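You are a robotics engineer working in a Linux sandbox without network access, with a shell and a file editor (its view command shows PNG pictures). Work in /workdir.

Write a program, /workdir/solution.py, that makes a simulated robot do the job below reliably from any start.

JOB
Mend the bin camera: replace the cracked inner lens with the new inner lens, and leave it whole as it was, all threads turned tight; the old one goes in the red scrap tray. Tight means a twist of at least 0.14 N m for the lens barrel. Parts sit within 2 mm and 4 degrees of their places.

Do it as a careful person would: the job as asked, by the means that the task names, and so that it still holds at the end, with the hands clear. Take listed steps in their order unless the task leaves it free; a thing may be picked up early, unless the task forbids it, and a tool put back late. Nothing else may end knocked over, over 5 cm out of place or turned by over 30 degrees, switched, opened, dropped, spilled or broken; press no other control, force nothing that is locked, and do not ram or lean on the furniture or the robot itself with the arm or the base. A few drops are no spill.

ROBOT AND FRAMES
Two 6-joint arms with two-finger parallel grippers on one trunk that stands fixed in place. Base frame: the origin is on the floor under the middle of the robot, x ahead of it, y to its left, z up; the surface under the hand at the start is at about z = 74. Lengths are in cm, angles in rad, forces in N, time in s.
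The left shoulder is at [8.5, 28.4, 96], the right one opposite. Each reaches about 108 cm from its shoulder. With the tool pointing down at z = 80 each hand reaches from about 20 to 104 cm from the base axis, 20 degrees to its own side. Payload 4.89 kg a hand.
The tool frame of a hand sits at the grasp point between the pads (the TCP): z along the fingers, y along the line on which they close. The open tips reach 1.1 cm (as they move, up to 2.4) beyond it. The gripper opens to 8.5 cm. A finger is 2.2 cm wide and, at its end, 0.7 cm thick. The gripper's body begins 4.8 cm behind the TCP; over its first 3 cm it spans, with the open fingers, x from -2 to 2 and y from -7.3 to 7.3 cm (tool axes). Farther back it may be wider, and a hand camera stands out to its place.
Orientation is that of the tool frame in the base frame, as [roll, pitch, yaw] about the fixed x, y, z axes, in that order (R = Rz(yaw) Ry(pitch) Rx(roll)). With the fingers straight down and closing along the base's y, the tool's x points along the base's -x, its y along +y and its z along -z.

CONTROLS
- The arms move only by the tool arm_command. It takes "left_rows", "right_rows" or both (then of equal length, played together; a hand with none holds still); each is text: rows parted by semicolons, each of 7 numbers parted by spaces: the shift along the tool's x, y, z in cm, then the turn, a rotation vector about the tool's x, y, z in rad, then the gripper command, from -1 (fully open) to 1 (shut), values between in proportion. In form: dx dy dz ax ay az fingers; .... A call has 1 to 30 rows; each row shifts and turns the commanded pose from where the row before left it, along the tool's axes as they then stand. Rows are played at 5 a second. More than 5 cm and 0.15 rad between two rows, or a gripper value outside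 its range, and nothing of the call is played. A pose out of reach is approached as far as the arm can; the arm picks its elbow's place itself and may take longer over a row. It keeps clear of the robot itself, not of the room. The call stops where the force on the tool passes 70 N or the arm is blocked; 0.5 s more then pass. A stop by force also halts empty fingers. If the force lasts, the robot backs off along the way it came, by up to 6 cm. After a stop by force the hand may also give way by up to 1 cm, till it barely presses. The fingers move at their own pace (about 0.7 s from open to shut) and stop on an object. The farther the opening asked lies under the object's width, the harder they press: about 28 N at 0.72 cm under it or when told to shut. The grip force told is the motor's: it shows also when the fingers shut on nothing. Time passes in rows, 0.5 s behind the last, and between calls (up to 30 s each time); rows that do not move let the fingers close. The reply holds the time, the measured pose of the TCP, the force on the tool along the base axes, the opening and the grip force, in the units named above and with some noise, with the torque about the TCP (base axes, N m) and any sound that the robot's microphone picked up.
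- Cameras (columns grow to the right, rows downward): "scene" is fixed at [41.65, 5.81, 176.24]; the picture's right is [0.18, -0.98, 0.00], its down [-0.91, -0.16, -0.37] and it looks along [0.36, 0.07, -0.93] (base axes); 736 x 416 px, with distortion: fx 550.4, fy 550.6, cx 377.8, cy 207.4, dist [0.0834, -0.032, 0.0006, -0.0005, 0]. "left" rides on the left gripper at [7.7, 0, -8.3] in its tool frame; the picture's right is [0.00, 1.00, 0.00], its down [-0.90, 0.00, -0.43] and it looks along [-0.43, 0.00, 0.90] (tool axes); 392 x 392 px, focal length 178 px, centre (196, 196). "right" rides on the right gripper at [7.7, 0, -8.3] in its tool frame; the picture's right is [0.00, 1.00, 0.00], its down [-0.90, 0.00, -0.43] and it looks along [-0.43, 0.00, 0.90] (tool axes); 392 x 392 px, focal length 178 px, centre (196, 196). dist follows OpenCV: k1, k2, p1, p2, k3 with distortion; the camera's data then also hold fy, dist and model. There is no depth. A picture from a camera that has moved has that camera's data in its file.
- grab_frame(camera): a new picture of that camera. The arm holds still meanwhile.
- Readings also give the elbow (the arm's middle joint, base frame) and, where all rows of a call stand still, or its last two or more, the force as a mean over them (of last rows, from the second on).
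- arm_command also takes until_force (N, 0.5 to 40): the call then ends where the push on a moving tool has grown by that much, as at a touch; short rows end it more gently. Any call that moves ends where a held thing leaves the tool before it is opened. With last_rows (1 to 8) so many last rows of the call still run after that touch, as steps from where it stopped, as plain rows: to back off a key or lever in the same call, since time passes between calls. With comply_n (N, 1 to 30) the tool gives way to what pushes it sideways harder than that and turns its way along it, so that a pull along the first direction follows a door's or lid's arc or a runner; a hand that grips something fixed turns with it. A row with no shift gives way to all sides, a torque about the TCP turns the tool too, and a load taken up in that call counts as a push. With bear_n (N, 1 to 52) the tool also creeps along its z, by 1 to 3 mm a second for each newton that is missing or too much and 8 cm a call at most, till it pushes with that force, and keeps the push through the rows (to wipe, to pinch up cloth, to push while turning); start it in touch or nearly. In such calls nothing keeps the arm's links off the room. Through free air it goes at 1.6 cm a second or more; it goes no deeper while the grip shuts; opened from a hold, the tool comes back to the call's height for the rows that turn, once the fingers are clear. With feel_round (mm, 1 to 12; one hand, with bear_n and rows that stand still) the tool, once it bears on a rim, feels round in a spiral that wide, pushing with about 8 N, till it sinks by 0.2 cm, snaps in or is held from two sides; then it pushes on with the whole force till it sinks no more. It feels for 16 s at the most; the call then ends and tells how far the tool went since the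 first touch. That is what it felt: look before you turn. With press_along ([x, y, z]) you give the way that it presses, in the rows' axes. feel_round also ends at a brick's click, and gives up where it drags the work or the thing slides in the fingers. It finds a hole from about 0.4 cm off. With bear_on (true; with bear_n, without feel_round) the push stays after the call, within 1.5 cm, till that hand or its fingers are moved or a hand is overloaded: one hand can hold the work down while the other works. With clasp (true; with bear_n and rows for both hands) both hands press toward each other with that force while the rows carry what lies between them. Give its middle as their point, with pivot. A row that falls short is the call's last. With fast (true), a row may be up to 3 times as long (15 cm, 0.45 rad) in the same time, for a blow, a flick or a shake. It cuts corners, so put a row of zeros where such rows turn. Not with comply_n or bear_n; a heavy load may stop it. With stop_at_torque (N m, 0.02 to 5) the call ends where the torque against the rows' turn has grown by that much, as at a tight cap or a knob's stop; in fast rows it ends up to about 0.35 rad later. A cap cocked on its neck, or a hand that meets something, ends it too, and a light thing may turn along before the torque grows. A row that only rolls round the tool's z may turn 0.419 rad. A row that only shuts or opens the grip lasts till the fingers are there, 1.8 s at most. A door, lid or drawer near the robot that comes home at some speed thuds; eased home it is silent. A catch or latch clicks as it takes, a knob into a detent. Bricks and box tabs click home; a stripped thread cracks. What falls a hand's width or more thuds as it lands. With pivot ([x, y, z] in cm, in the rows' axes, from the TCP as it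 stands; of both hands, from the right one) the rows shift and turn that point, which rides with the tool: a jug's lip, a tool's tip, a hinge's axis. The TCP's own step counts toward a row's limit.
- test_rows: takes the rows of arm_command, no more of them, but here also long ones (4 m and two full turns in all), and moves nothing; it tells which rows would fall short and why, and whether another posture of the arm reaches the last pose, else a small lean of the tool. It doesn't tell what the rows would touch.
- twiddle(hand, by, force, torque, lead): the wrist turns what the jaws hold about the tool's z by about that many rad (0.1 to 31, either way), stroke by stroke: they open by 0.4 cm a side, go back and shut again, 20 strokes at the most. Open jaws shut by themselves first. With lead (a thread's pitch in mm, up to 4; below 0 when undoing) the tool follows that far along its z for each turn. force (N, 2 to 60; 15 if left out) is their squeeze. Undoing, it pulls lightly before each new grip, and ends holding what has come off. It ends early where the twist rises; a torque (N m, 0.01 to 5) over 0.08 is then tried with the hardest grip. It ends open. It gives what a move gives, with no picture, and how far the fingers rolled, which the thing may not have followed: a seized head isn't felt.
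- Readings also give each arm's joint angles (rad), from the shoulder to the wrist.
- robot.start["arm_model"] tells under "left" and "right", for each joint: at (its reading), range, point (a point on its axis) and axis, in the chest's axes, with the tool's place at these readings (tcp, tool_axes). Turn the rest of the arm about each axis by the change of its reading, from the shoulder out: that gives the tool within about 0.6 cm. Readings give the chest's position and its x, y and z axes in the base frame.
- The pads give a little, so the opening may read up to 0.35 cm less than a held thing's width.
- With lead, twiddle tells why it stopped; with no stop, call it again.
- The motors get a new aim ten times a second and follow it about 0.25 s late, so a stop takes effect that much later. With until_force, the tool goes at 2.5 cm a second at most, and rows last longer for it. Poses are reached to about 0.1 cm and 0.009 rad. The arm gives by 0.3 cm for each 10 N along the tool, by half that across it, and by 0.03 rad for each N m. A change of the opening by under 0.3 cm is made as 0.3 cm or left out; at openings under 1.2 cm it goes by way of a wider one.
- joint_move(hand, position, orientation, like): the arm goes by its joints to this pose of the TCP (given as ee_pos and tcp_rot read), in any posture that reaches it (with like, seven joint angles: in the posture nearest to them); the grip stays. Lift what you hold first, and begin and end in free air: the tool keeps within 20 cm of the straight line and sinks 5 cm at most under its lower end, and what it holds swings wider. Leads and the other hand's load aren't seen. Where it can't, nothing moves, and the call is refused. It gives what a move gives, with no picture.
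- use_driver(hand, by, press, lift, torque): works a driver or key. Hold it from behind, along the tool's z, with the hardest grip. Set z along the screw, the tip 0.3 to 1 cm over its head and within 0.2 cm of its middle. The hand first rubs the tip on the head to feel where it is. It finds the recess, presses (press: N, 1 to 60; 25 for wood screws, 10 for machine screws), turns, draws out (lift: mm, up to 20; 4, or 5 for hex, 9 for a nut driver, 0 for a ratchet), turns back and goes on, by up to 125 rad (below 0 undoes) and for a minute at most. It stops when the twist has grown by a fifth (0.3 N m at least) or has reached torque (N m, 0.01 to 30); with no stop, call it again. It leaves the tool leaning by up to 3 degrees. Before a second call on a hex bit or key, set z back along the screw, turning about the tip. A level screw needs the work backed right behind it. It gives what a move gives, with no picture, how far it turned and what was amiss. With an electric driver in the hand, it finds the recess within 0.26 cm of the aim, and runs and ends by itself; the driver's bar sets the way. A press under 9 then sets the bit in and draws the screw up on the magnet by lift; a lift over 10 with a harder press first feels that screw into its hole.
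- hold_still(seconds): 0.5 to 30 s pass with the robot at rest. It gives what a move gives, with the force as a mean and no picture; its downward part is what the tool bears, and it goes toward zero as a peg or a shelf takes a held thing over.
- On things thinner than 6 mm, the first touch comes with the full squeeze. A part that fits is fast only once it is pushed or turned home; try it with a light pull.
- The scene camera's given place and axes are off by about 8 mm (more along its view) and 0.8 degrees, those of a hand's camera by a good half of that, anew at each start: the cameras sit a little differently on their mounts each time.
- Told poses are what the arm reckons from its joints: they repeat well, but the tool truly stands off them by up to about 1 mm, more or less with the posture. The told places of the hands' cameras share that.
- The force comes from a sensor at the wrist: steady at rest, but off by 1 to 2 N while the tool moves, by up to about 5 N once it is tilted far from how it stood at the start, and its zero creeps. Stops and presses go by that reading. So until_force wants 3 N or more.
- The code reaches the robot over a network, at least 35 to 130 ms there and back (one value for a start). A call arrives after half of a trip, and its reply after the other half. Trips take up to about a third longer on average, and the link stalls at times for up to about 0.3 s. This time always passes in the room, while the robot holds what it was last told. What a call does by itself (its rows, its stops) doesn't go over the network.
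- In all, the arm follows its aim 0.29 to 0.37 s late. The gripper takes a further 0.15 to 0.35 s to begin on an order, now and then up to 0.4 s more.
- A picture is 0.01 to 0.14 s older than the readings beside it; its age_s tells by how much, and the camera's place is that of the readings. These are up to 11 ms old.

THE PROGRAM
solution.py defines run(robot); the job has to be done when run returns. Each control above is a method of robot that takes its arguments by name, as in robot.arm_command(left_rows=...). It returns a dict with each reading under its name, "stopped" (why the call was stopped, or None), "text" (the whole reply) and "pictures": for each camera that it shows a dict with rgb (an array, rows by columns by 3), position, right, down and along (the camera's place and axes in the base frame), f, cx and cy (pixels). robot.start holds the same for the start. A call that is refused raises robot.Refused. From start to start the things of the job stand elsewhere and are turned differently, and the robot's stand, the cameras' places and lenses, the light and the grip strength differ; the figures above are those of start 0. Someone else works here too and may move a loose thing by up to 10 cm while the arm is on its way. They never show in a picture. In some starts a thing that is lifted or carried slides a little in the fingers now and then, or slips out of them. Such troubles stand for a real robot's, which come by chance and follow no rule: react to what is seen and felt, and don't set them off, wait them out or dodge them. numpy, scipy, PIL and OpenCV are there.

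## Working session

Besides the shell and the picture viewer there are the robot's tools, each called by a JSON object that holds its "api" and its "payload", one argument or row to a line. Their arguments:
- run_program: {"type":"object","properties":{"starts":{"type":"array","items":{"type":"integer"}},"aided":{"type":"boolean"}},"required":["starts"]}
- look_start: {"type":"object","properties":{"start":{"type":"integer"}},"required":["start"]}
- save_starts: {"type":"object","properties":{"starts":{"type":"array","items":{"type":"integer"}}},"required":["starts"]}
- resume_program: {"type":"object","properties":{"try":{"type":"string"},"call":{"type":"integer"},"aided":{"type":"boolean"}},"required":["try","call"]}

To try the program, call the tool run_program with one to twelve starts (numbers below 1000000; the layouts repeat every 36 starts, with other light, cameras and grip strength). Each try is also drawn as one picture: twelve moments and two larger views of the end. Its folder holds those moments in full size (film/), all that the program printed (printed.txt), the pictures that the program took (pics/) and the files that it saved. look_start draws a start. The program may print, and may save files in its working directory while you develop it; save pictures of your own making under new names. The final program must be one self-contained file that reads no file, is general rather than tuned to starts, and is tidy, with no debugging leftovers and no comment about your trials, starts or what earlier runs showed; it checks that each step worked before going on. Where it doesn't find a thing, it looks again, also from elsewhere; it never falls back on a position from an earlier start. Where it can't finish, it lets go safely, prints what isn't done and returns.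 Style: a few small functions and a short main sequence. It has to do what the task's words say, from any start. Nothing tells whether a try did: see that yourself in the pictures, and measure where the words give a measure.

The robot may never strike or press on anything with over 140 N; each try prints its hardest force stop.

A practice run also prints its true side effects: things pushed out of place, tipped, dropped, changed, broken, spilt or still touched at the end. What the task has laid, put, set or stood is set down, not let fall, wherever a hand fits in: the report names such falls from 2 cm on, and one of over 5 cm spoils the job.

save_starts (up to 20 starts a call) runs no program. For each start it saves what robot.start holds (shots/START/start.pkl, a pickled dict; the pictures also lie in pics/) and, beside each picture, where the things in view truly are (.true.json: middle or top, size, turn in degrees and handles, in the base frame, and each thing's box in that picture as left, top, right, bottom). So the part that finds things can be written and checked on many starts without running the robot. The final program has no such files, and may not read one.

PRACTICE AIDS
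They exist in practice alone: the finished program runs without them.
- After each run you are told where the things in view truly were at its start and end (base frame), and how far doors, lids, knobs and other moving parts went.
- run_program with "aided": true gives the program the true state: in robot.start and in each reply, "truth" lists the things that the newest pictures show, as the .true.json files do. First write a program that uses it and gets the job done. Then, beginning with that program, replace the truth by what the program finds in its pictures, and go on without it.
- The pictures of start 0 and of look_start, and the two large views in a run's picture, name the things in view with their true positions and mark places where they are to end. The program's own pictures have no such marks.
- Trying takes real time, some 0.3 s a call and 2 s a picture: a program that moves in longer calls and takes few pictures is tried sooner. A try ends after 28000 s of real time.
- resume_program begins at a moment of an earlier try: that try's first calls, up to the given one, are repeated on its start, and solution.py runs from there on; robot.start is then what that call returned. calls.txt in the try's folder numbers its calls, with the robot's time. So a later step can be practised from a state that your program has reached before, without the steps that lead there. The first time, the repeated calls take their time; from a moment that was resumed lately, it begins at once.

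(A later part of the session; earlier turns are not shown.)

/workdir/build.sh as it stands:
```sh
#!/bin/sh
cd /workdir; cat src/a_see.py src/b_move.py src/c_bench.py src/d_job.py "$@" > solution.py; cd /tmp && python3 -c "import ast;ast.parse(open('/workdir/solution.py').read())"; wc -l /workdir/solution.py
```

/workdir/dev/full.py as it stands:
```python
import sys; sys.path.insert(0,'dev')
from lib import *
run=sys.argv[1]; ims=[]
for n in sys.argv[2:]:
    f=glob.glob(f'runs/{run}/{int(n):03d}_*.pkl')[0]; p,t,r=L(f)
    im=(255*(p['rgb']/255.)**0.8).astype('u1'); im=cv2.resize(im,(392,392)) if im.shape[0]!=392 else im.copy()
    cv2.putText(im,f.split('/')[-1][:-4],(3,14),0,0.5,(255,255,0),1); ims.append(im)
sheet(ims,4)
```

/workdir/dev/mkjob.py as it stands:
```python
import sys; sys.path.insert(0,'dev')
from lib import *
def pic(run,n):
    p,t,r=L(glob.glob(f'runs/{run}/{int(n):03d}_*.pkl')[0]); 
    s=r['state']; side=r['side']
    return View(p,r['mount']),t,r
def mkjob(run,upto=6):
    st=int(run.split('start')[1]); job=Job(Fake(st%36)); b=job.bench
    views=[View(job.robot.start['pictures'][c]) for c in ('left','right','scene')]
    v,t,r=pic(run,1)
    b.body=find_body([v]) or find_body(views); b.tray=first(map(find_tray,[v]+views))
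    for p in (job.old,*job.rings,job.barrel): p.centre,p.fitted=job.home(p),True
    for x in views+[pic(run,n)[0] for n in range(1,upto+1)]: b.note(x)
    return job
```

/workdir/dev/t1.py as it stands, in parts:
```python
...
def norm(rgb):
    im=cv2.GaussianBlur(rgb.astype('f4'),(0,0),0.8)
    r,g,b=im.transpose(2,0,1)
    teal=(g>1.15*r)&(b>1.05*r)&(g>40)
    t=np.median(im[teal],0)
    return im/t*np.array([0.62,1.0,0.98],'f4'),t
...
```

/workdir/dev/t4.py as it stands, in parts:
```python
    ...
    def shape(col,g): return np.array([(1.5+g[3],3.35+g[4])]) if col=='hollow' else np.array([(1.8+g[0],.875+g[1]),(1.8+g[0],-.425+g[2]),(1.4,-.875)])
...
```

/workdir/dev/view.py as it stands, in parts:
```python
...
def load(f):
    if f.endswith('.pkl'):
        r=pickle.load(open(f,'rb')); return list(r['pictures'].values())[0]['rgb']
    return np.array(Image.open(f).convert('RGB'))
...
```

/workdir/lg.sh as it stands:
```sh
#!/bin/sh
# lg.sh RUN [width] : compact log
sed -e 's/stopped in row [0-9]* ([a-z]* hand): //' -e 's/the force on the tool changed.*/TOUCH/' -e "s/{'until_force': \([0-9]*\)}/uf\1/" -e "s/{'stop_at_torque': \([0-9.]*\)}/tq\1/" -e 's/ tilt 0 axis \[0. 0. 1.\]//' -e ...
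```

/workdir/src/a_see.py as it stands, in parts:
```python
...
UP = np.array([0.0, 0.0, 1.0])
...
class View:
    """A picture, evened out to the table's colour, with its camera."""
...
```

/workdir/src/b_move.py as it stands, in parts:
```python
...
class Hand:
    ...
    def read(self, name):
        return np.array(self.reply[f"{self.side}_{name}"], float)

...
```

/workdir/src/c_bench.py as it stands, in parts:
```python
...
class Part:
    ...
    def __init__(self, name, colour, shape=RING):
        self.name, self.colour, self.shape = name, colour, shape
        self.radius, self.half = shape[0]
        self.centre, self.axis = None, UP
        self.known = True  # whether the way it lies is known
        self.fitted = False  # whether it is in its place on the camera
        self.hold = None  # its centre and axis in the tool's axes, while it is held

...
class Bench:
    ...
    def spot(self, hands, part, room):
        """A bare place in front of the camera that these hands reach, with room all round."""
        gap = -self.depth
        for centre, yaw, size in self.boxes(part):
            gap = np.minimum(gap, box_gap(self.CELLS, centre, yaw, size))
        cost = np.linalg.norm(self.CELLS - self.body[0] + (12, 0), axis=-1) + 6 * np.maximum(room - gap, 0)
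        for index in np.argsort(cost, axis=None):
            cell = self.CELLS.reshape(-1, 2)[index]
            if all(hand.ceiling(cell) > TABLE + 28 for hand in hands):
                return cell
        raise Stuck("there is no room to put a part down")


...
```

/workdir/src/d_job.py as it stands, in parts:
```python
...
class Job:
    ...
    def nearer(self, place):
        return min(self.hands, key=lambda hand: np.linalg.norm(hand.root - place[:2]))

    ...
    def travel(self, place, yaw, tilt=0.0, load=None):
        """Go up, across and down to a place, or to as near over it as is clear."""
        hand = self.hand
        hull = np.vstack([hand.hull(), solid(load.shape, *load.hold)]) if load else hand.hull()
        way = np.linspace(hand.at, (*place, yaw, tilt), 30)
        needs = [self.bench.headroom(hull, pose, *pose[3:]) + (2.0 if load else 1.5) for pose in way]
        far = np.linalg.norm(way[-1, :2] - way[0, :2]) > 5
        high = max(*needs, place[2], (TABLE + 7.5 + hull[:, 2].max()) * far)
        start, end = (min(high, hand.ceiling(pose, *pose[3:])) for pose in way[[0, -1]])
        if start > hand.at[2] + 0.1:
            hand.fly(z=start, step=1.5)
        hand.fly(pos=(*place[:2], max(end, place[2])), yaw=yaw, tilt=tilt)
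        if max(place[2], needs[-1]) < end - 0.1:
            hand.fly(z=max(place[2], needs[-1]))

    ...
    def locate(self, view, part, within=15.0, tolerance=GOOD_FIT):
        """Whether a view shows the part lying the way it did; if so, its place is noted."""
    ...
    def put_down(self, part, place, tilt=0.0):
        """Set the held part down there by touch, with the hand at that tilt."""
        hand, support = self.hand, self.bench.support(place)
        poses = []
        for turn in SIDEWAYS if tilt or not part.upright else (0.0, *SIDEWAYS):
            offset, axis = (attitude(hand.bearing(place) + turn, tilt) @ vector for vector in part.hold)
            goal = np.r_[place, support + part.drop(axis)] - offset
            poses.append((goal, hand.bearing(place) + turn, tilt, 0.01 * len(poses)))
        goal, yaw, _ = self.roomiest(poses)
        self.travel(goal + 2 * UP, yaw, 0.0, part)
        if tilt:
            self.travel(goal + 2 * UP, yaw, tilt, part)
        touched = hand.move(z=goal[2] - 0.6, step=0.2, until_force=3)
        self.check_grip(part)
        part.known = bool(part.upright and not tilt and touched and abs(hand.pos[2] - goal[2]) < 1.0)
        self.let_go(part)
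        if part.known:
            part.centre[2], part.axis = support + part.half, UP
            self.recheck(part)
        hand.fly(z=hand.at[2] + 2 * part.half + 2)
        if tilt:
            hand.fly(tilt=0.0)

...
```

```bash
cd /workdir && ./lg.sh 022_start28 190 | awk '$1>=97 && $1<=140'; ./lg.sh 022_start33 190 | awk '$1>=106 && $1<=122'; grep -h "held thing left the tool" runs/01[0-8]_*/log.txt runs/02*/log.txt | grep ">" | cut -c1-130
```

```text
  97 218.7 = #19 miss 0.47 err [0.04 0.06 -0.17] true [71.6 -10.2 76.3] tilt 90 axis [0.96 0.27 -0.02] 
  97 218.7 in_place r light filter
 100 227.4 see#20 light filter away 0.04 miss 0.04 err [0.01 0.08 0. ] true [87.5 -5. 84.1]
 102 233.3 see#21 light filter away 0.07 miss 0.07 err [-0.01 0.11 0. ] true [87.5 -5. 84.1]
 102 233.3 take_off_barrel r
 102 233.3 take_off_rings r
 102 233.3 calibrate r light filter
 113 258.1 = #25 miss 0.07 err [0. 0.07 0. ] true [87.5 -5. 84.1] [0.431, -0.566, -0.249, -0.006, -0.001, -0.0]
 113 258.1 set_aside r light filter
 113 258.1 approach r light filter right
 114 259.4 grasp [87.51 -4.94 86.15] yaw-b 0.00 tilt 0.00
 117 262.2 see#26 light filter away 0.04 miss 0.03 err [-0.03 0.08 0. ] true [87.5 -5. 84.1]
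 119 266.0 > r uf5 [87.46, -4.9, 86.11] F [0.0, -0.2, 0.9] Mz 0.01 w 6.45 
 120 266.0 see#27 light filter away 0.02 miss 0.10 err [-0.05 0.07 0. ] true [87.5 -5. 84.1]
 121 267.3 close_on r light filter
 123 269.0 see#28 light filter away 0.03 miss 0.14 err [-0.03 0.09 0. ] true [87.5 -5. 84.1]
 123 269.0 put_down r light filter [76. 1.]
 125 272.6 > r  [82.66, -2.42, 88.63] F [0.9, 0.2, 0.1] Mz 0.02 w 0.0 the held thing left the tool; 
 125 272.6 !! Mishap the held thing left the tool; the commanded pose is now the measured one
 125 272.6 free_hand r
 126 273.7 > r  [82.67, -2.43, 88.63] F [0.9, 0.2, 0.1] Mz 0.02 w 0.0 ['heard: thud']
 127 275.6 > r  [82.67, -2.43, 88.63] F [0.8, 0.4, 0.3] Mz 0.02 w 5.65 ['heard: thud']
 129 278.4 take_stock r
 129 278.4 study r light filter
 106 212.2 see#19 outer lens away 0.05 miss 0.05 err [-0.07 -0.07 -0.03] true [76. -14.9 74.9]
 107 213.7 set_aside r iris ring
 107 213.7 approach r iris ring right
 108 215.6 grasp [87.52 -5.04 83.55] yaw-b 0.00 tilt 0.00
 111 220.7 see#20 iris ring away 0.01 miss 0.10 err [0.03 -0.04 0. ] true [87.5 -5. 81.5]
 113 224.5 > r uf5 [87.55, -5.03, 83.55] F [-0.1, 0.9, -0.1] Mz 0.0 w 6.36 
 114 224.5 see#21 iris ring away 0.04 miss 0.11 err [0.04 -0. 0. ] true [87.5 -5. 81.5]
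 115 225.8 close_on r iris ring
 117 227.6 see#22 iris ring away 0.05 miss 0.08 err [0.09 0.01 -0.1 ] true [87.5 -5. 81.6]
 117 227.6 put_down r iris ring [75. 5.]
 118 229.3 DROP iris ring row 6 of 15 tilt 0.0
 119 232.7 > r  [83.08, -1.48, 85.96] F [-0.2, 0.9, -0.2] Mz 0.0 w 7.28 ['heard: thud, thud']
 119 232.7 !! Mishap dev drop
 119 232.7 free_hand r
  85  176.7      > l  [83.96, 7.94, 88.16] F [-0.2, -0.7, -0.5] Mz 0.01 w 0.0 stopped in row 5 (left hand): the held thing left th
  57  127.0      > l  [64.98, 14.99, 94.41] F [-0.3, 0.6, -0.5] Mz 0.0 w 3.0 stopped in row 22 (left hand): the held thing left th
 117  240.3      > l  [57.11, 13.96, 81.49] F [-0.6, -0.3, 0.1] Mz 0.01 w 0.0 stopped in row 6 (left hand): the held thing left th
 345  684.0      > l {'until_force': 3} [60.02, 10.02, 83.4] F [0.2, 0.1, 0.0] Mz 0.01 w 1.98 stopped in row 1 (left hand): the he
 609 1268.9      > l  [60.09, 9.94, 84.24] F [0.0, -0.1, 0.1] Mz -0.02 w 0.0 stopped in row 5 (left hand): the held thing left the
 216  383.8      > l  [72.54, 14.93, 86.8] F [-0.3, 0.0, 0.8] Mz 0.0 w 2.45 stopped in row 15 (left hand): the held thing left the
  58  129.2        > l  [65.06, 14.96, 83.39] F [-0.4, 0.1, 0.2] Mz 0.03 w 2.52 stopped in row 5 (left hand): the held thing left 
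 118  240.4        > l  [72.47, 10.03, 85.53] F [0.2, 0.2, 0.3] Mz 0.0 w 2.47 stopped in row 3 (left hand): the held thing left th
 356  648.9        > l  [51.03, 15.12, 88.08] F [-0.8, 0.6, -1.1] Mz -0.03 w 1.2 stopped in row 9 (left hand): the held thing left
  57  132.9        > l  [61.2, 9.94, 92.42] F [0.5, -0.4, 1.0] Mz 0.01 w 0.52 stopped in row 22 (left hand): the held thing left t
 251  475.7        > l  [60.02, 19.94, 88.55] F [0.8, 0.2, 0.1] Mz 0.0 w 0.0 stopped in row 9 (left hand): the held thing left the
 252  445.5        > l  [76.99, 5.0, 92.4] F [-0.3, -1.1, 0.1] Mz 0.01 w 0.71 stopped in row 13 (left hand): the held thing left t
 348  655.8        > l  [65.4, 3.76, 92.37] F [-0.7, -1.1, 0.4] Mz 0.02 w 0.0 stopped in row 5 (left hand): the held thing left th
 247  481.6    > r  [74.95, -14.98, 87.88] F [0.5, -0.1, 0.2] Mz 0.0 w 2.44 stopped in row 9 (right hand): the held thing left the
 434  815.3        > r  [79.01, -4.97, 92.14] F [-0.3, 0.7, 1.0] Mz 0.02 w 1.99 stopped in row 7 (right hand): the held thing left
  85  168.8        > l  [68.07, 22.54, 88.71] F [0.3, 0.5, -0.4] Mz 0.02 w 0.0 stopped in row 11 (left hand): the held thing left 
 162  321.1      > l  [72.51, 16.65, 85.64] F [0.5, -0.5, 0.3] Mz -0.02 w 0.0 stopped in row 7 (left hand): the held thing left th
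 223  459.4      > r  [63.1, -13.68, 85.25] F [0.2, 0.9, 0.5] Mz 0.0 w 1.06 stopped in row 20 (right hand): the held thing left th
  56  127.8        > r  [67.03, -5.03, 92.44] F [-0.2, -0.2, -0.2] Mz 0.01 w 0.0 stopped in row 18 (right hand): the held thing le
 203  402.0    > r  [80.38, -38.21, 88.11] F [0.1, -0.6, 0.0] Mz 0.0 w 0.0 stopped in row 13 (right hand): the held thing left the
 289  596.2      > r  [56.24, 16.53, 79.7] F [1.1, -0.5, -1.3] Mz 0.11 w 2.47 stopped in row 1 (right hand): the held thing left t
 227  443.9        > l  [85.04, 27.74, 82.84] F [-0.1, -0.2, -0.1] Mz -0.01 w 0.0 stopped in row 6 (left hand): the held thing lef
 349  668.1        > l  [74.91, -5.02, 84.03] F [0.2, -0.1, -0.2] Mz -0.02 w 0.0 stopped in row 6 (left hand): the held thing left
 117  228.2        > l  [87.53, 4.9, 85.96] F [0.2, 0.2, -0.1] Mz -0.02 w 0.0 stopped in row 3 (left hand): the held thing left th
 125  272.6        > r  [82.66, -2.42, 88.63] F [0.9, 0.2, 0.1] Mz 0.02 w 0.0 stopped in row 7 (right hand): the held thing left t
 251  537.7      > l  [65.92, 10.04, 84.64] F [0.8, -0.6, 0.1] Mz -0.03 w 0.0 stopped in row 9 (left hand): the held thing left th
 419  843.2        > l  [74.98, 10.05, 83.43] F [0.1, -0.5, 0.0] Mz 0.01 w 0.0 stopped in row 6 (left hand): the held thing left t
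 459  923.3        > l  [74.57, 9.02, 83.8] F [0.1, -0.6, -0.8] Mz -0.01 w 0.0 stopped in row 6 (left hand): the held thing left t
 566 1148.5        > l  [69.43, 11.86, 81.84] F [0.5, -0.5, -1.1] Mz 0.02 w 3.19 stopped in row 4 (left hand): the held thing left
 340  669.0        > r  [63.99, -14.52, 83.65] F [-0.6, -0.3, 0.3] Mz 0.01 w 0.0 stopped in row 6 (right hand): the held thing lef
```

```bash
cd /workdir && ./build.sh dev/harness.py && df -h /workdir | tail -1 && du -sh runs
```

```text
1125 /workdir/solution.py
/dev/vda        252G  5.5G   76G   7% /
4.0G	runs
```

{"api": "run_program", "payload": {
  "starts": [1008,1009,1010,1011,1012,1013,1014,1015,1016,1017,1018,1019],
  "aided": true
}}

```text
start 1008: the program ran to its end; ended at 921 s after 464 calls; force stops 0; side effects: none; picture: runs/023_start1008/film.png
truly, at the start (base frame, cm): inner lens middle [76.2, 42.9, 74.9], turned 66.0 degrees; light filter middle [77.5, 15.0, 84.1], turned -90.0 degrees; lens barrel middle [77.5, 15.0, 82.0], turned -90.0 degrees; red scrap tray top [80.5, -20.0, 74.4], turned 90.0 degrees
truly, at the end (base frame, cm): light filter middle [77.5, 15.0, 84.1], turned -92.0 degrees; lens barrel middle [77.5, 15.0, 82.0], turned 129.0 degrees; cracked inner lens middle [80.3, -20.0, 75.3], turned -173.0 degrees; red scrap tray top [80.5, -20.0, 74.4], turned 90.0 degrees
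The new lens is fitted, the barrel is tight and the cracked lens is in the tray.

start 1009: the program ran to its end; ended at 581 s after 313 calls; force stops 0; side effects: none; picture: runs/023_start1009/film.png
truly, at the start (base frame, cm): inner lens middle [83.9, 16.3, 74.9], turned 56.0 degrees; light filter middle [72.5, 10.0, 84.1], turned -90.0 degrees; lens barrel middle [72.5, 10.0, 82.0], turned -90.0 degrees; red scrap tray top [75.5, -25.0, 74.4], turned 90.0 degrees; scrap tray middle [75.5, -25.0, 75.5], turned -90.0 degrees
truly, at the end (base frame, cm): light filter middle [72.5, 10.0, 84.1], turned -50.0 degrees; lens barrel middle [72.5, 10.0, 82.0], turned 130.0 degrees; cracked inner lens middle [75.3, -25.1, 75.3], turned -115.0 degrees; red scrap tray top [75.5, -25.0, 74.4], turned 90.0 degrees
The new lens is fitted, the barrel is tight and the cracked lens is in the tray.

start 1010: the program ran to its end; ended at 591 s after 317 calls; force stops 0; side effects: none; picture: runs/023_start1010/film.png
truly, at the start (base frame, cm): inner lens middle [95.7, 33.8, 74.9], turned 104.0 degrees; light filter middle [82.5, 15.0, 84.1], turned -90.0 degrees; lens barrel middle [82.5, 15.0, 82.0], turned -90.0 degrees; red scrap tray top [85.5, -20.0, 74.4], turned 90.0 degrees
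truly, at the end (base frame, cm): light filter middle [82.5, 15.0, 84.1], turned 110.0 degrees; lens barrel middle [82.5, 15.0, 82.0], turned 125.0 degrees; cracked inner lens middle [85.4, -20.0, 75.3], turned -60.0 degrees; red scrap tray top [85.5, -20.0, 74.4], turned 90.0 degrees
The new lens is fitted, the barrel is tight and the cracked lens is in the tray.

start 1011: the program ran to its end; ended at 976 s after 524 calls; force stops 0; side effects: none; picture: runs/023_start1011/film.png
truly, at the start (base frame, cm): inner lens middle [61.3, 18.3, 74.9], turned 69.0 degrees; light filter middle [72.5, 10.0, 84.1], turned -90.0 degrees; lens barrel middle [72.5, 10.0, 82.0], turned -90.0 degrees; red scrap tray top [75.5, -25.0, 74.4], turned 90.0 degrees; scrap tray middle [75.5, -25.0, 75.5], turned -90.0 degrees
truly, at the end (base frame, cm): light filter middle [72.6, 10.0, 84.1], turned -89.0 degrees; lens barrel middle [72.5, 10.0, 82.0], turned 154.0 degrees; cracked inner lens middle [75.4, -25.0, 75.3], turned -114.0 degrees; red scrap tray top [75.5, -25.0, 74.4], turned 90.0 degrees
The new lens is fitted, the barrel is tight and the cracked lens is in the tray.

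start 1012: the program ran to its end; ended at 824 s after 427 calls; force stops 0; side effects: none; picture: runs/023_start1012/film.png
truly, at the start (base frame, cm): inner lens middle [72.2, 18.7, 74.9], turned -22.0 degrees; light filter middle [77.5, 0.0, 84.1], turned -90.0 degrees; lens barrel middle [77.5, 0.0, 82.0], turned -90.0 degrees; red scrap tray top [80.5, -35.0, 74.4], turned 90.0 degrees; scrap tray middle [80.5, -35.0, 75.5], turned -90.0 degrees
truly, at the end (base frame, cm): light filter middle [77.5, 0.0, 84.1], turned -159.0 degrees; lens barrel middle [77.5, 0.0, 82.0], turned 124.0 degrees; cracked inner lens middle [80.3, -35.0, 75.3], turned -119.0 degrees; red scrap tray top [80.5, -35.0, 74.4], turned 90.0 degrees
The new lens is fitted, the barrel is tight and the cracked lens is in the tray.

start 1013: the program ran to its end; ended at 931 s after 470 calls; force stops 0; side effects: none; picture: runs/023_start1013/film.png
truly, at the start (base frame, cm): inner lens middle [75.9, 31.5, 74.9], turned 87.0 degrees; light filter middle [72.5, 15.0, 84.1], turned -90.0 degrees; lens barrel middle [72.5, 15.0, 82.0], turned -90.0 degrees; red scrap tray top [75.5, -20.0, 74.4], turned 90.0 degrees; scrap tray middle [75.5, -20.0, 75.5], turned -90.0 degrees
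truly, at the end (base frame, cm): light filter middle [72.5, 15.0, 84.1], turned -39.0 degrees; lens barrel middle [72.5, 15.0, 82.0], turned 179.0 degrees; cracked inner lens middle [75.4, -20.0, 75.3], turned -15.0 degrees; red scrap tray top [75.5, -20.0, 74.4], turned 90.0 degrees
The new lens is fitted, the barrel is tight and the cracked lens is in the tray.

start 1014: the program ran to its end; ended at 582 s after 313 calls; force stops 0; side effects: none; picture: runs/023_start1014/film.png
truly, at the start (base frame, cm): inner lens middle [93.0, 25.1, 74.9], turned 6.0 degrees; light filter middle [82.5, 10.0, 84.1], turned -90.0 degrees; lens barrel middle [82.5, 10.0, 82.0], turned -90.0 degrees; red scrap tray top [85.5, -25.0, 74.4], turned 90.0 degrees; scrap tray middle [85.5, -25.0, 75.5], turned -90.0 degrees
truly, at the end (base frame, cm): light filter middle [82.5, 10.0, 84.1], turned -90.0 degrees; lens barrel middle [82.5, 10.0, 82.0], turned 128.0 degrees; cracked inner lens middle [85.3, -25.1, 75.3], turned -34.0 degrees; red scrap tray top [85.5, -25.0, 74.4], turned 90.0 degrees
The new lens is fitted, the barrel is tight and the cracked lens is in the tray.

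start 1015: the program ran to its end; ended at 735 s after 392 calls; force stops 0; side effects: none; picture: runs/023_start1015/film.png
truly, at the start (base frame, cm): inner lens middle [87.0, -12.3, 74.9], turned -100.0 degrees; light filter middle [77.5, -5.0, 84.1], turned -90.0 degrees; lens barrel middle [77.5, -5.0, 82.0], turned -90.0 degrees; red scrap tray top [80.5, -40.0, 74.4], turned 90.0 degrees; scrap tray middle [80.5, -40.0, 75.5], turned -90.0 degrees
truly, at the end (base frame, cm): light filter middle [77.5, -5.0, 84.1], turned -78.0 degrees; lens barrel middle [77.5, -5.0, 82.0], turned -18.0 degrees; cracked inner lens middle [80.2, -40.0, 75.3], turned -116.0 degrees; red scrap tray top [80.5, -40.0, 74.4], turned 90.0 degrees
The new lens is fitted, the barrel is tight and the cracked lens is in the tray.

start 1016: the program ran to its end; ended at 642 s after 347 calls; force stops 0; side effects: none; picture: runs/023_start1016/film.png
truly, at the start (base frame, cm): inner lens middle [63.4, 6.2, 74.9], turned -30.0 degrees; light filter middle [77.5, 0.0, 84.1], turned -90.0 degrees; lens barrel middle [77.5, 0.0, 82.0], turned -90.0 degrees; red scrap tray top [80.5, -35.0, 74.4], turned 90.0 degrees; scrap tray middle [80.5, -35.0, 75.5], turned -90.0 degrees
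truly, at the end (base frame, cm): inner lens middle [77.5, 0.0, 80.2], turned 52.0 degrees; light filter middle [77.5, 0.0, 84.1], turned -136.0 degrees; lens barrel middle [77.5, 0.0, 82.0], turned 128.0 degrees; cracked inner lens middle [79.4, -34.8, 76.2], turned 164.0 degrees; red scrap tray top [80.5, -35.0, 74.4], turned 90.0 degrees
The new lens is fitted, the barrel is tight and the cracked lens is in the tray.

start 1017: the program ran to its end; ended at 559 s after 316 calls; force stops 0; side effects: none; picture: runs/023_start1017/film.png
truly, at the start (base frame, cm): inner lens middle [85.1, 27.7, 74.9], turned 45.0 degrees; light filter middle [87.5, 5.0, 84.1], turned -90.0 degrees; lens barrel middle [87.5, 5.0, 82.0], turned -90.0 degrees; red scrap tray top [90.5, -30.0, 74.4], turned 90.0 degrees; scrap tray middle [90.5, -30.0, 75.5], turned -90.0 degrees
truly, at the end (base frame, cm): light filter middle [87.4, 5.0, 84.1], turned -50.0 degrees; lens barrel middle [87.5, 5.0, 82.0], turned 127.0 degrees; cracked inner lens middle [90.4, -30.1, 75.3], turned 142.0 degrees; red scrap tray top [90.5, -30.0, 74.4], turned 90.0 degrees
The new lens is fitted, the barrel is tight and the cracked lens is in the tray.

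start 1018: the program ran to its end; ended at 578 s after 315 calls; force stops 0; side effects: none; picture: runs/023_start1018/film.png
truly, at the start (base frame, cm): inner lens middle [70.2, 32.0, 74.9], turned -105.0 degrees; light filter middle [77.5, 15.0, 84.1], turned -90.0 degrees; lens barrel middle [77.5, 15.0, 82.0], turned -90.0 degrees; red scrap tray top [80.5, -20.0, 74.4], turned 90.0 degrees; scrap tray middle [80.5, -20.0, 75.5], turned -90.0 degrees
truly, at the end (base frame, cm): light filter middle [77.6, 15.0, 84.1], turned -89.0 degrees; lens barrel middle [77.5, 15.0, 82.0], turned 125.0 degrees; cracked inner lens middle [80.4, -19.9, 75.3], turned -132.0 degrees; red scrap tray top [80.5, -20.0, 74.4], turned 90.0 degrees
The new lens is fitted, the barrel is tight and the cracked lens is in the tray.

start 1019: the program ran to its end; ended at 585 s after 313 calls; force stops 0; side effects: none; picture: runs/023_start1019/film.png
truly, at the start (base frame, cm): inner lens middle [76.5, 11.4, 74.9], turned -101.0 degrees; light filter middle [87.5, 5.0, 84.1], turned -90.0 degrees; lens barrel middle [87.5, 5.0, 82.0], turned -90.0 degrees; red scrap tray top [90.5, -30.0, 74.4], turned 90.0 degrees
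truly, at the end (base frame, cm): light filter middle [87.5, 5.0, 84.1], turned -90.0 degrees; lens barrel middle [87.5, 5.0, 82.0], turned 127.0 degrees; cracked inner lens middle [90.2, -29.9, 75.3], turned -125.0 degrees; red scrap tray top [90.5, -30.0, 74.4], turned 90.0 degrees
The new lens is fitted, the barrel is tight and the cracked lens is in the tray.
```

```bash
cd /workdir; cat > ms2.sh <<'E'
#!/bin/sh
for d in /workdir/runs/$1_*; do b=$(basename $d); o=$(/workdir/lg.sh $b 170 | grep -E "DROP|!!|= #|held thing left the tool;  |OFF|Error|away inf" | grep -v "dev drop" | grep -v ",.*,.*,.*,.*," | grep -v "Mishap the held" | sed -e 's/err \[[^]]*\]//' -e 's/F \[.*the held thing left the tool;/SLIP/' | head -${2:-14}); [ -n "$o" ] && echo "== $b" && echo "$o"; done; true
E
chmod +x ms2.sh; ./ms2.sh 023; ./lg.sh 023_start1016 170 | grep -A22 " scrap "  | tail -24
```

```text
== 023_start1008
 212 390.8 > l  [66.08, 26.02, 86.6] SLIP  
 236 439.4 = #51 miss 0.47  true [66. 15. 77.4] 
 255 484.5 = #58 miss 0.20  true [75.1 30.7 74.9] tilt 180 axis [0. 0. -1.] 
 279 543.3 = #67 miss 0.17  true [75.1 30.7 74.9] tilt 180 axis [0. 0. -1.] 
 314 623.3 = #74 miss 0.27  true [59. 32. 75.7] tilt 90 axis [-0.54 -0.84 0.02] 
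 347 699.0 = #81 miss 0.22  true [59.4 32.6 74.9] 
== 023_start1011
  55 119.1 > l  [72.46, 9.99, 92.48] SLIP  
 209 374.1 > l  [61.23, 18.26, 85.04] SLIP  
 234 420.8 = #45 miss 0.14  true [64.3 18.1 74.9] 
 345 593.0 = #75 miss 0.36  true [58.9 5.3 76.3] tilt 90 axis [-0.84 -0.54 -0. ] 
 371 649.2 = #84 miss 0.32  true [58.9 5.3 76.3] tilt 90 axis [-0.84 -0.54 0.01] 
 378 666.4 > l  [57.44, 4.29, 83.69] SLIP  
 402 713.1 = #91 miss 0.36  true [59.1 5.2 76.3] tilt 90 axis [-0.84 -0.54 0.02] 
 428 769.6 = #100 miss 0.36  true [59.1 5.2 76.3] tilt 90 axis [-0.84 -0.54 0.01] 
 464 847.9 = #107 miss 0.55  true [52.6 8.5 77.4] 
== 023_start1012
 234 407.9 > l  [60.74, 15.38, 88.57] SLIP  
 257 452.6 = #60 miss 0.16  true [65.4 21.1 74.9] tilt 180 axis [0. 0. -1.] 
 281 510.1 = #69 miss 0.18  true [65.4 21.1 74.9] tilt 180 axis [0. 0. -1.] 
 316 589.7 = #76 miss 0.44  true [58.8 17.3 75.8] tilt 90 axis [-0.73 -0.69 0.02] 
 349 662.3 = #83 miss 0.14  true [59.5 17.6 74.9] 
== 023_start1013
  55 122.2 see#6 lens barrel away inf miss 2.07  true [72.6 15. 88.8] UNKNOWN
  55 122.2 !! Mishap the lens barrel has slid too far in the fingers
  83 176.7 = #13 miss 0.58  true [61. 15. 77.4] 
 147 285.7 > l  [63.55, 22.8, 86.02] SLIP  
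 174 337.5 = #37 miss 0.20  true [67. 20.8 75.3] tilt 24 axis [-0.4 -0.07 0.91] 
 230 459.1 = #54 miss 0.14  true [72.2 15. 80.5] tilt 15 axis [0.31 0. 0.95] 
 249 502.8 = #61 miss 0.12  true [72.2 15. 80.5] tilt 15 axis [0.3 0.02 0.95] 
 311 628.6 = #75 miss 0.22  true [67. 20.8 75.3] tilt 24 axis [-0.46 -0.03 0.89] 
 347 707.4 = #82 miss 0.20  true [53.9 32. 74.9] 
== 023_start1015
  78 165.5 = #13 miss 0.57  true [59.3 -9.1 77.4] tilt 180 axis [-0. -0. -1.] 
 262 449.5 = #64 miss 0.27  true [59.3 -9.1 77.4] tilt 180 axis [-0. -0. -1.] 
 298 529.2 = #71 miss 0.29  true [57.3 -5.1 76.3] tilt 90 axis [0.25 -0.97 -0. ] 
 333 604.5 = #78 miss 0.41  true [57.5 -3.5 77.4] 
== 023_start1016
 177 322.6 = #38 miss 0.34  true [81.1 -20.1 75.8] tilt 90 axis [-0.46 -0.89 -0.01] 
 196 367.1 = #45 miss 0.36  true [81.1 -20.1 75.8] tilt 90 axis [-0.45 -0.89 0. ] 
== 023_start1019
 313 585.0 OFF 0.57 cm 0.010 rad
 177 322.6 approach r cracked lens right
 177 322.6 study r cracked lens
 196 367.1 = #45 miss 0.36 err [-0.1 -0.05 -0.2 ] true [81.1 -20.1 75.8] tilt 90 axis [-0.45 -0.89 0. ] 
 197 368.9 grasp [81. -20.15 77.3 ] yaw-b 0.82 tilt 0.00
 200 378.5 > r uf5 [81.03, -20.16, 77.23] F [-0.8, 0.0, 0.1] Mz 0.02 w 6.44 
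 201 379.6 close_on r cracked lens
 205 386.6 put_down r cracked lens [80.23 -35.03]
 207 394.8 > r uf3 [80.19, -35.02, 77.65] F [-0.2, -0.3, -0.1] Mz 0.02 w 3.6 the force on the tool change 
 212 402.8 build r
 212 402.8 take_off_barrel r
 212 402.8 seat r new lens
 212 402.8 approach r new lens right
 213 404.1 grasp [63.43 6.25 76.92] yaw-b -1.60 tilt 0.00
 216 409.5 see#48 new lens away 0.09 miss 0.06 err [-0.07 0.04 -0.03] true [63.4 6.2 74.9]
 218 413.1 > r uf5 [63.32, 6.23, 76.88] F [-0.7, -0.6, 0.1] Mz 0.03 w 6.48 
 219 413.1 see#49 new lens away 0.02 miss 0.09 err [-0.05 0.03 -0.03] true [63.4 6.2 74.9]
 220 414.3 close_on r new lens
 222 416.0 see#50 new lens away 0.01 miss 0.15 err [-0.05 0.03 -0.03] true [63.4 6.2 74.9]
 222 416.0 lower_on r new lens [77.48 -0. 80.2 ] 0.53
 225 421.6 see#51 new lens away 0.04 miss 0.20 err [-0.04 0.01 0.06] true [77.6 0. 82.6]
 225 421.6 hold [-0.03 0.01 1.98]
 228 428.1 > r uf4 [77.44, -0.08, 82.25] F [0.0, -0.1, 0.5] Mz 0.02 w 3.56 the force on the tool change 
--
 347 641.9 END real 412 {'inner lens': ([77.5, 0.0, 80.2], 0), 'light filter': ([77.5, 0.0, 84.1], 0), 'lens barrel': ([77.5, 0.0, 82.0], 0), 'red scrap tray': ([80.5, -3
```

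```bash
cd /workdir && ./lg.sh 023_start1013 170 | awk '($1>=50 && $1<=66) || ($1>=138 && $1<=152) || ($1>=174 && $1<=275)' | cut -c1-150; python3 dev/full.py 023_start1013 6 7 35 37 46 47 54 62
```

```text
  52 117.5 > l tq0.25 [72.56, 14.98, 84.47] F [0.2, 0.7, -0.2] Mz -0.02 w 4.55 
  53 119.6 > l uf5 [72.54, 14.96, 84.89] F [0.4, -0.2, -0.2] Mz -0.02 w 4.55 
  55 122.2 see#6 lens barrel away inf miss 2.07 err [-0.01 -0.04 1.58] true [72.6 15. 88.8] UNKNOWN
  55 122.2 !! Mishap the lens barrel has slid too far in the fingers
  55 122.2 free_hand l
  56 123.4 put_down l lens barrel [61. 15.] 0.0
  59 130.7 > l uf3 [61.0, 14.96, 81.04] F [1.0, 0.7, 1.2] Mz -0.02 w 4.55 TOUCH
  63 136.2 take_stock l
  63 136.2 study l lens barrel
 139 275.1 see#28 iris ring away 0.03 miss 0.10 err [0.07 -0.06 0. ] true [72.5 15. 81.5]
 141 278.7 > l uf5 [72.56, 14.91, 83.54] F [0.2, 0.0, 1.4] Mz -0.01 w 6.4 
 142 278.7 see#29 iris ring away 0.03 miss 0.07 err [0.04 -0.08 0. ] true [72.5 15. 81.5]
 143 279.9 close_on l iris ring
 145 281.7 see#30 iris ring away 0.04 miss 0.09 err [0.01 -0.01 0. ] true [72.5 14.9 81.5]
 145 281.7 put_down l iris ring [61. 25.]
 147 285.7 > l  [63.55, 22.8, 86.02] F [0.3, -0.6, 0.7] Mz -0.04 w 0.0 the held thing left the tool;  
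 147 285.7 !! Mishap the held thing left the tool; the commanded pose is now the measured one
 147 285.7 free_hand l
 151 291.5 take_stock l
 151 291.5 study l iris ring
 174 337.5 = #37 miss 0.20 err [0.02 -0.01 0.05] true [67. 20.8 75.3] tilt 24 axis [-0.4 -0.07 0.91] 
 174 337.5 in_place l cracked lens
 176 345.1 see#38 cracked lens away 0.03 miss 0.07 err [0.02 -0.02 0. ] true [72.5 15. 80.2]
 178 350.9 see#39 cracked lens away 0.07 miss 0.07 err [0.01 -0.11 0. ] true [72.5 15. 80.2]
 178 350.9 take_off_rings l
 178 350.9 scrap l
 178 350.9 approach l cracked lens right
 180 358.7 calibrate r cracked lens
 192 386.7 = #43 miss 0.10 err [0.05 -0.01 0. ] true [72.5 15. 80.2] [0.368, 0.195, 0.066, 0.002, -0.005, -0.002]
 193 388.7 grasp [72.55 14.99 82.25] yaw-b 0.00 tilt 0.00
 196 391.4 see#44 cracked lens away 0.01 miss 0.05 err [0.04 -0.02 0. ] true [72.5 15. 80.2]
 198 395.2 > r uf5 [72.56, 14.99, 82.26] F [-0.3, -0.2, 0.9] Mz 0.02 w 6.4 
 199 395.2 see#45 cracked lens away 0.04 miss 0.11 err [0.02 0.01 0. ] true [72.5 15. 80.2]
 200 396.4 close_on r cracked lens
 202 397.6 see#46 cracked lens away 0.06 miss 0.17 err [0.08 -0. 0. ] true [72.5 15. 80.2]
 203 399.4 > r  [72.55, 14.96, 87.96] F [-0.4, -0.7, 0.5] Mz -0.01 w 0.0 the held thing left the tool; 
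 203 399.4 !! Mishap the held thing left the tool; the commanded pose is now the measured one
 203 399.4 free_hand r
 207 405.3 take_stock r
 207 405.3 in_place r cracked lens
 211 417.0 see#47 cracked lens away 0.28 miss 0.56 err [0.09 0.08 -0.3 ] true [72.2 15. 80.5] tilt 15 axis [0. 0. 1.]
 211 417.0 study l cracked lens
 230 459.1 = #54 miss 0.14 err [-0.04 -0.01 0.01] true [72.2 15. 80.5] tilt 15 axis [0.31 0. 0.95] 
 230 459.1 scrap l
 230 459.1 approach l cracked lens right
 230 459.1 study l cracked lens
 249 502.8 = #61 miss 0.12 err [-0.02 0.02 0.02] true [72.2 15. 80.5] tilt 15 axis [0.3 0.02 0.95] 
 252 513.4 grasp [72.18 15.02 82.57] yaw-b 0.00 tilt 0.00
 256 524.5 > r uf5 [72.19, 15.06, 82.54] F [-0.4, -0.3, 1.1] Mz 0.02 w 6.47 
 257 525.7 close_on r cracked lens
 261 532.8 put_down r cracked lens [75.43 -20.11]
 263 541.3 > r uf3 [75.46, -20.14, 77.51] F [-0.3, -0.3, 0.6] Mz 0.04 w 3.73 the force on the tool change 
 268 549.3 build r
 268 549.3 take_off_barrel r
 268 549.3 seat r new lens
 268 549.3 approach r new lens left
 271 557.7 grasp [76.13 31.15 76.92] yaw-b 1.00 tilt 0.00
 274 562.9 see#64 new lens away 0.34 miss 0.06 err [-0.01 -0.1 -0.03] true [75.9 31.5 74.9]
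```

View /workdir/pics/v.png

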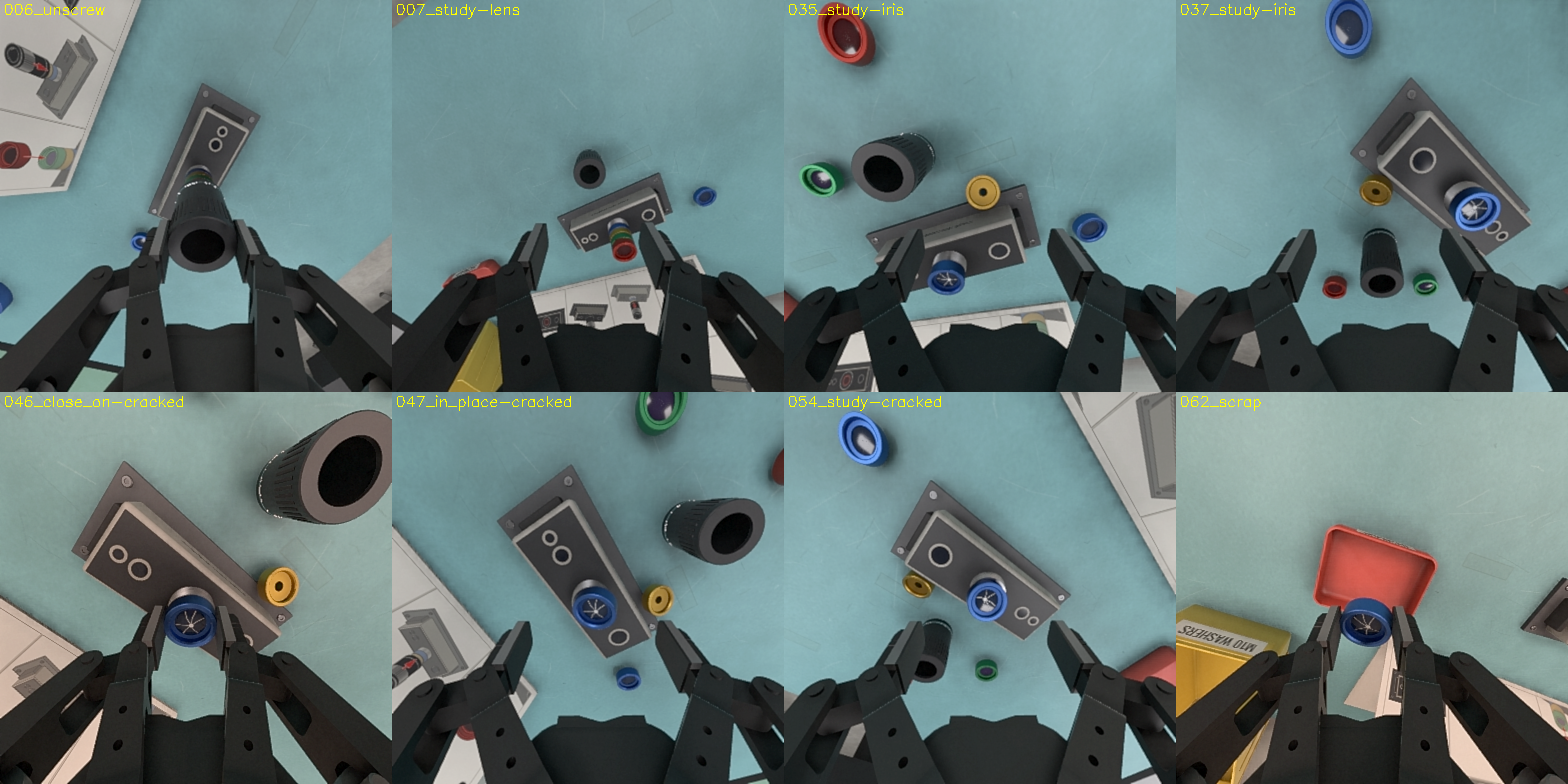

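```bash
cd /workdir && python3 - <<'E'
def sub(f,a,b,n=1):
    s=open(f).read(); assert s.count(a)==1,(f,a,s.count(a)); open(f,'w').write(s.replace(a,b))
D='src/d_job.py'; C='src/c_bench.py'
sub(C,'''        self.radius, self.half = shape[0]
''','''        self.radius, self.half = shape[0]
        self.slide = 1.2 + 0.7 * self.half  # the room to leave under it, as it may slide in the fingers
''')
sub(D,'''(2.0 if load else 1.5)''','''(load.slide if load else 1.5)''')
sub(D,'''        self.travel(goal + 2 * UP, yaw, 0.0, part)
        if tilt:
            self.travel(goal + 2 * UP, yaw, tilt, part)
''','''        self.travel(goal + part.slide * UP, yaw, 0.0, part)
        if tilt:
            self.travel(goal + part.slide * UP, yaw, tilt, part)
''')
E
./lg.sh 023_start1011 170 | awk '($1>=53 && $1<=70) || ($1>=305 && $1<=325)' | cut -c1-160; echo; ./lg.sh 023_start1015 170 | awk '($1>=53 && $1<=62)'| cut -c1-160; echo;  ./lg.sh 023_start1008 170 | awk '($1>=210 && $1<=240)'| cut -c1-160
```

```text
  53 114.6 > l tq0.25 [72.49, 9.97, 84.49] F [0.3, -0.1, 3.4] Mz -0.02 w 4.53 
  54 116.6 > l uf5 [72.45, 9.96, 84.88] F [0.1, 0.3, -0.7] Mz 0.0 w 4.53 
  55 119.1 > l  [72.46, 9.99, 92.48] F [-0.2, 0.3, 0.0] Mz -0.02 w 3.45 the held thing left the tool;  
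  55 119.1 !! Mishap the held thing left the tool; the commanded pose is now the measured one
  55 119.1 free_hand l
  59 124.3 take_stock l
  59 124.3 in_place l lens barrel
  61 127.0 see#6 lens barrel away 0.09 miss 0.24 err [0.06 0.06 -0.4 ] true [72.5 10. 82.4]
  63 132.7 see#7 lens barrel away 0.09 miss 0.48 err [-0.01 -0.1 -0.4 ] true [72.5 10. 82.4]
  63 132.7 take_off_barrel l
  63 132.7 unscrew l
  66 139.6 > l uf5 [72.52, 10.0, 84.11] F [0.3, 0.2, 0.6] Mz 0.02 w 7.47 
  68 143.0 > l tq0.5 [72.55, 10.01, 84.11] F [1.1, 0.3, 0.1] Mz 0.04 w 4.55 the torque grew by the amount  
 307 527.8 > l uf4 [72.57, 9.99, 86.23] F [-0.1, -0.4, 1.0] Mz 0.0 w 3.61 TOUCH
 309 529.3 see#65 light filter away 0.05 miss 0.09 err [-0.03 -0.03 0. ] true [72.6 10. 84.1]
 309 529.3 screw_on l
 309 529.3 approach l lens barrel left
 310 531.0 grasp [61.12 8.94 79.4 ] yaw-b 0.00 tilt 0.00
 314 535.4 see#66 lens barrel away 0.01 miss 0.23 err [0.02 -0.05 -0.05] true [61.1 9. 77.4]
 316 539.6 > l uf5 [61.17, 8.92, 79.46] F [0.6, -0.2, 0.3] Mz 0.0 w 7.41 
 317 539.6 see#67 lens barrel away 0.03 miss 0.21 err [0.04 -0.08 -0.05] true [61.1 9. 77.4]
 318 540.8 close_on l lens barrel
 320 542.8 see#68 lens barrel away 0.02 miss 0.23 err [0.02 -0.06 -0.05] true [61.1 9. 77.4]
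 320 542.8 lower_on l lens barrel [72.52 9.97 82.5 ] 1.95
 322 548.4 > l  [66.35, 9.42, 92.38] F [0.2, 0.1, -0.1] Mz -0.01 w 2.16 the held thing left the tool; ['heard: thud']
 322 548.4 !! Mishap the held thing left the tool; the commanded pose is now the measured one
 322 548.4 free_hand l

  53 116.0 > r uf5 [77.55, -5.06, 84.87] F [0.0, -0.1, -0.1] Mz -0.02 w 4.44 
  55 118.5 see#6 lens barrel away 0.11 miss 0.37 err [0.16 -0.11 -0.01] true [77.5 -5. 90.4]
  55 118.5 hold [0. 0. 2.15]
  55 118.5 set_aside r lens barrel
  55 118.5 put_down r lens barrel [66. -5.]
  56 122.5 > r  [68.82, -4.98, 92.45] F [0.1, -0.3, -0.4] Mz -0.01 w 0.4 the held thing left the tool ['heard: thud']
  56 122.5 !! Mishap the held thing left the tool; the commanded pose is now the measured one
  56 122.5 free_hand r
  60 127.9 take_stock r
  60 127.9 study r lens barrel

 210 387.8 see#44 iris ring away 0.10 miss 0.13 err [0.01 -0.02 -0.03] true [66.1 26.1 74.9]
 210 387.8 lower_on l iris ring [77.5 15.01 81.5 ] -0.36
 212 390.8 > l  [66.08, 26.02, 86.6] F [0.1, 0.4, -0.1] Mz 0.0 w 0.0 the held thing left the tool;  
 212 390.8 !! Mishap the held thing left the tool; the commanded pose is now the measured one
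 212 390.8 free_hand l
 216 396.7 take_stock l
 216 396.7 study l lens barrel
 236 439.4 = #51 miss 0.47 err [0.06 0.01 -0.05] true [66. 15. 77.4] 
 236 439.4 study l iris ring
```

```bash
cd /workdir && cat > dev/spots.py <<'E'
import sys; sys.path.insert(0,'dev')
from mkjob import *
for run in sorted(glob.glob('runs/023_*')):
    run=run[5:]; job=mkjob(run,5); b=job.bench
    v,t,r=pic(run,1); job.new.centre=np.r_[b.body[0],74.875]
    views=[v]+[View(job.robot.start['pictures'][c]) for c in ('left','right','scene')]
    any(job.locate(x,job.new,60,0.2) for x in views)
    main=job.nearer(b.body[0]); out=[]
    for p in (job.barrel,*job.rings[::-1]):
        s=b.spot([main],p,7); p.centre=np.r_[s,74+p.half]; p.fitted=False; out.append(s)
    print(run,b.body[0].round(0),np.array(out).astype(int).tolist(),b.spot(job.hands,job.old,7),b.spot([main],job.barrel,15),b.spot([main],job.rings[0],15))
E
python3 dev/spots.py; python3 - <<'E'
def sub(f,a,b,n=1):
    s=open(f).read(); assert s.count(a)==1,(f,a,s.count(a)); open(f,'w').write(s.replace(a,b))
C='/workdir/src/c_bench.py'
sub(C,'''        cost = np.linalg.norm(self.CELLS - self.body[0] + (12, 0), axis=-1) + 6 * np.maximum(room - gap, 0)
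''','''        cost = (np.linalg.norm(self.CELLS - self.body[0] + (12, 0), axis=-1)
                + 6 * np.maximum(room - gap, 0) + 1.5 * np.maximum(20 + self.depth, 0))
''')
sub(C,'''"""A bare place in front of the camera that these hands reach, with room all round."""''','''"""A bare place near the camera and off the table's edge that these hands reach, with room all round."""''')
E
echo; python3 dev/spots.py
```

```text
023_start1008 [78. 15.] [[66, 15], [56, 15], [66, 5], [66, 25]] [57.  6.] [53. -7.] [59. 32.]
023_start1009 [72. 11.] [[60, 11], [60, 1], [50, 11], [60, 21]] [51.  2.] [ 49. -13.] [54. 28.]
023_start1010 [82. 15.] [[70, 15], [60, 15], [70, 5], [70, 25]] [61.  6.] [59. 39.] [63. 32.]
023_start1011 [73. 10.] [[61, 9], [52, 14], [61, -1], [52, 4]] [53. 23.] [49. 31.] [49. 31.]
023_start1012 [78. -0.] [[66, 0], [56, 0], [66, -10], [65, 10]] [57. -9.] [ 54. -23.] [55. 17.]
023_start1013 [73. 15.] [[61, 15], [61, 25], [51, 15], [61, 5]] [52. 24.] [49. 38.] [54. -2.]
023_start1014 [82. 10.] [[70, 10], [70, 0], [70, 20], [60, 10]] [61.  1.] [ 58. -13.] [ 58. -13.]
023_start1015 [77. -5.] [[65, -5], [65, 5], [65, -15], [55, -5]] [56.  4.] [53. 18.] [53. 18.]
023_start1016 [78.  0.] [[66, -3], [56, 0], [57, -9], [66, -13]] [54.  9.] [64. 23.] [64. 23.]
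023_start1017 [88.  5.] [[76, 5], [75, 15], [66, 5], [76, -5]] [67. -4.] [ 63. -17.] [ 70. -12.]
023_start1018 [78. 15.] [[66, 15], [64, 25], [56, 15], [66, 5]] [57.  6.] [54. -8.] [60. -2.]
023_start1019 [88.  5.] [[76, 2], [68, 9], [66, 0], [76, -8]] [68. 18.] [67. 26.] [67. 26.]

023_start1008 [78. 15.] [[66, 15], [66, 5], [66, 25], [57, 10]] [57. 20.] [ 59. -11.] [ 59. -11.]
023_start1009 [72. 11.] [[60, 11], [60, 1], [60, 21], [51, 6]] [51. 16.] [67. 37.] [67. 37.]
023_start1010 [82. 15.] [[70, 15], [70, 5], [70, 25], [61, 10]] [61. 20.] [77. 41.] [77. 41.]
023_start1011 [73. 10.] [[61, 9], [61, -1], [53, 15], [52, 4]] [54. 24.] [54. 34.] [54. 34.]
023_start1012 [78. -0.] [[66, 0], [66, -10], [65, 10], [57, -5]] [57.  4.] [ 59. -26.] [ 59. -26.]
023_start1013 [73. 15.] [[61, 15], [61, 25], [61, 5], [52, 20]] [52. 10.] [54. 41.] [54. 41.]
023_start1014 [82. 10.] [[70, 10], [70, 0], [70, 20], [61, 5]] [61. 15.] [77. 36.] [77. 36.]
023_start1015 [77. -5.] [[65, -5], [65, 5], [65, -15], [56, 0]] [ 56. -10.] [64. 22.] [64. 22.]
023_start1016 [78.  0.] [[66, -3], [57, -1], [58, -10], [67, -14]] [64. 15.] [64. 23.] [64. 23.]
023_start1017 [88.  5.] [[76, 5], [75, 15], [76, -5], [67, 0]] [67.  9.] [68. 31.] [68. 31.]
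023_start1018 [78. 15.] [[66, 15], [64, 25], [66, 5], [57, 10]] [57. 19.] [ 59. -11.] [ 59. -11.]
023_start1019 [88.  5.] [[76, 2], [68, 9], [68, -5], [77, -7]] [68. 18.] [69. 27.] [69. 27.]
```

```bash
cd /workdir && python3 - <<'E'
def sub(f,a,b,n=1):
    s=open(f).read(); assert s.count(a)==1,(f,a,s.count(a)); open(f,'w').write(s.replace(a,b))
C='/workdir/src/c_bench.py'
sub(C,'''        cost = (np.linalg.norm(self.CELLS - self.body[0] + (12, 0), axis=-1)
                + 6 * np.maximum(room - gap, 0) + 1.5 * np.maximum(20 + self.depth, 0))
''','''        inward = self.CELLS[..., 0] - np.percentile(self.CELLS[self.bare, 0], 1)
        cost = (np.linalg.norm(self.CELLS - self.body[0] + (12, 0), axis=-1)
                + 6 * np.maximum(room - gap, 0) + 2 * np.maximum(20 - inward, 0))
''')
E
sed -i 's/print(run,b.body/print(run,np.percentile(b.CELLS[b.bare,0],[0,1]),b.body/' dev/spots.py; python3 dev/spots.py
```

```text
023_start1008 [39. 39.] [78. 15.] [[66, 15], [66, 5], [66, 25], [57, 10]] [57. 20.] [ 59. -11.] [ 59. -11.]
023_start1009 [34. 35.] [72. 11.] [[60, 11], [60, 1], [60, 21], [51, 6]] [65. -7.] [67. 37.] [67. 37.]
023_start1010 [44. 45.] [82. 15.] [[70, 15], [70, 5], [70, 25], [61, 10]] [61. 20.] [77. 41.] [77. 41.]
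023_start1011 [32. 34.] [73. 10.] [[61, 9], [61, -1], [53, 15], [52, 4]] [54. 24.] [54. 34.] [54. 34.]
023_start1012 [38. 40.] [78. -0.] [[66, 0], [66, -10], [65, 10], [57, -5]] [57.  4.] [ 59. -26.] [ 59. -26.]
023_start1013 [33. 35.] [73. 15.] [[61, 15], [61, 25], [61, 5], [52, 20]] [52. 10.] [61. 42.] [61. 42.]
023_start1014 [28. 45.] [82. 10.] [[70, 10], [70, 0], [70, 20], [61, 5]] [61. 15.] [77. 36.] [77. 36.]
023_start1015 [39. 39.] [77. -5.] [[65, -5], [65, 5], [65, -15], [56, 0]] [ 56. -10.] [64. 22.] [64. 22.]
023_start1016 [38. 39.] [78.  0.] [[66, -3], [59, -11], [57, -1], [67, 15]] [ 68. -15.] [60. 31.] [64. 23.]
023_start1017 [49. 50.] [88.  5.] [[76, 5], [75, 15], [76, -5], [67, 9]] [67.  0.] [68. 31.] [68. 31.]
023_start1018 [38. 40.] [78. 15.] [[66, 15], [64, 25], [66, 5], [57, 10]] [57. 19.] [ 60. -12.] [ 60. -12.]
023_start1019 [48. 49.] [88.  5.] [[76, 2], [68, 9], [76, -8], [70, 18]] [67. -2.] [79. 33.] [69. 27.]
```

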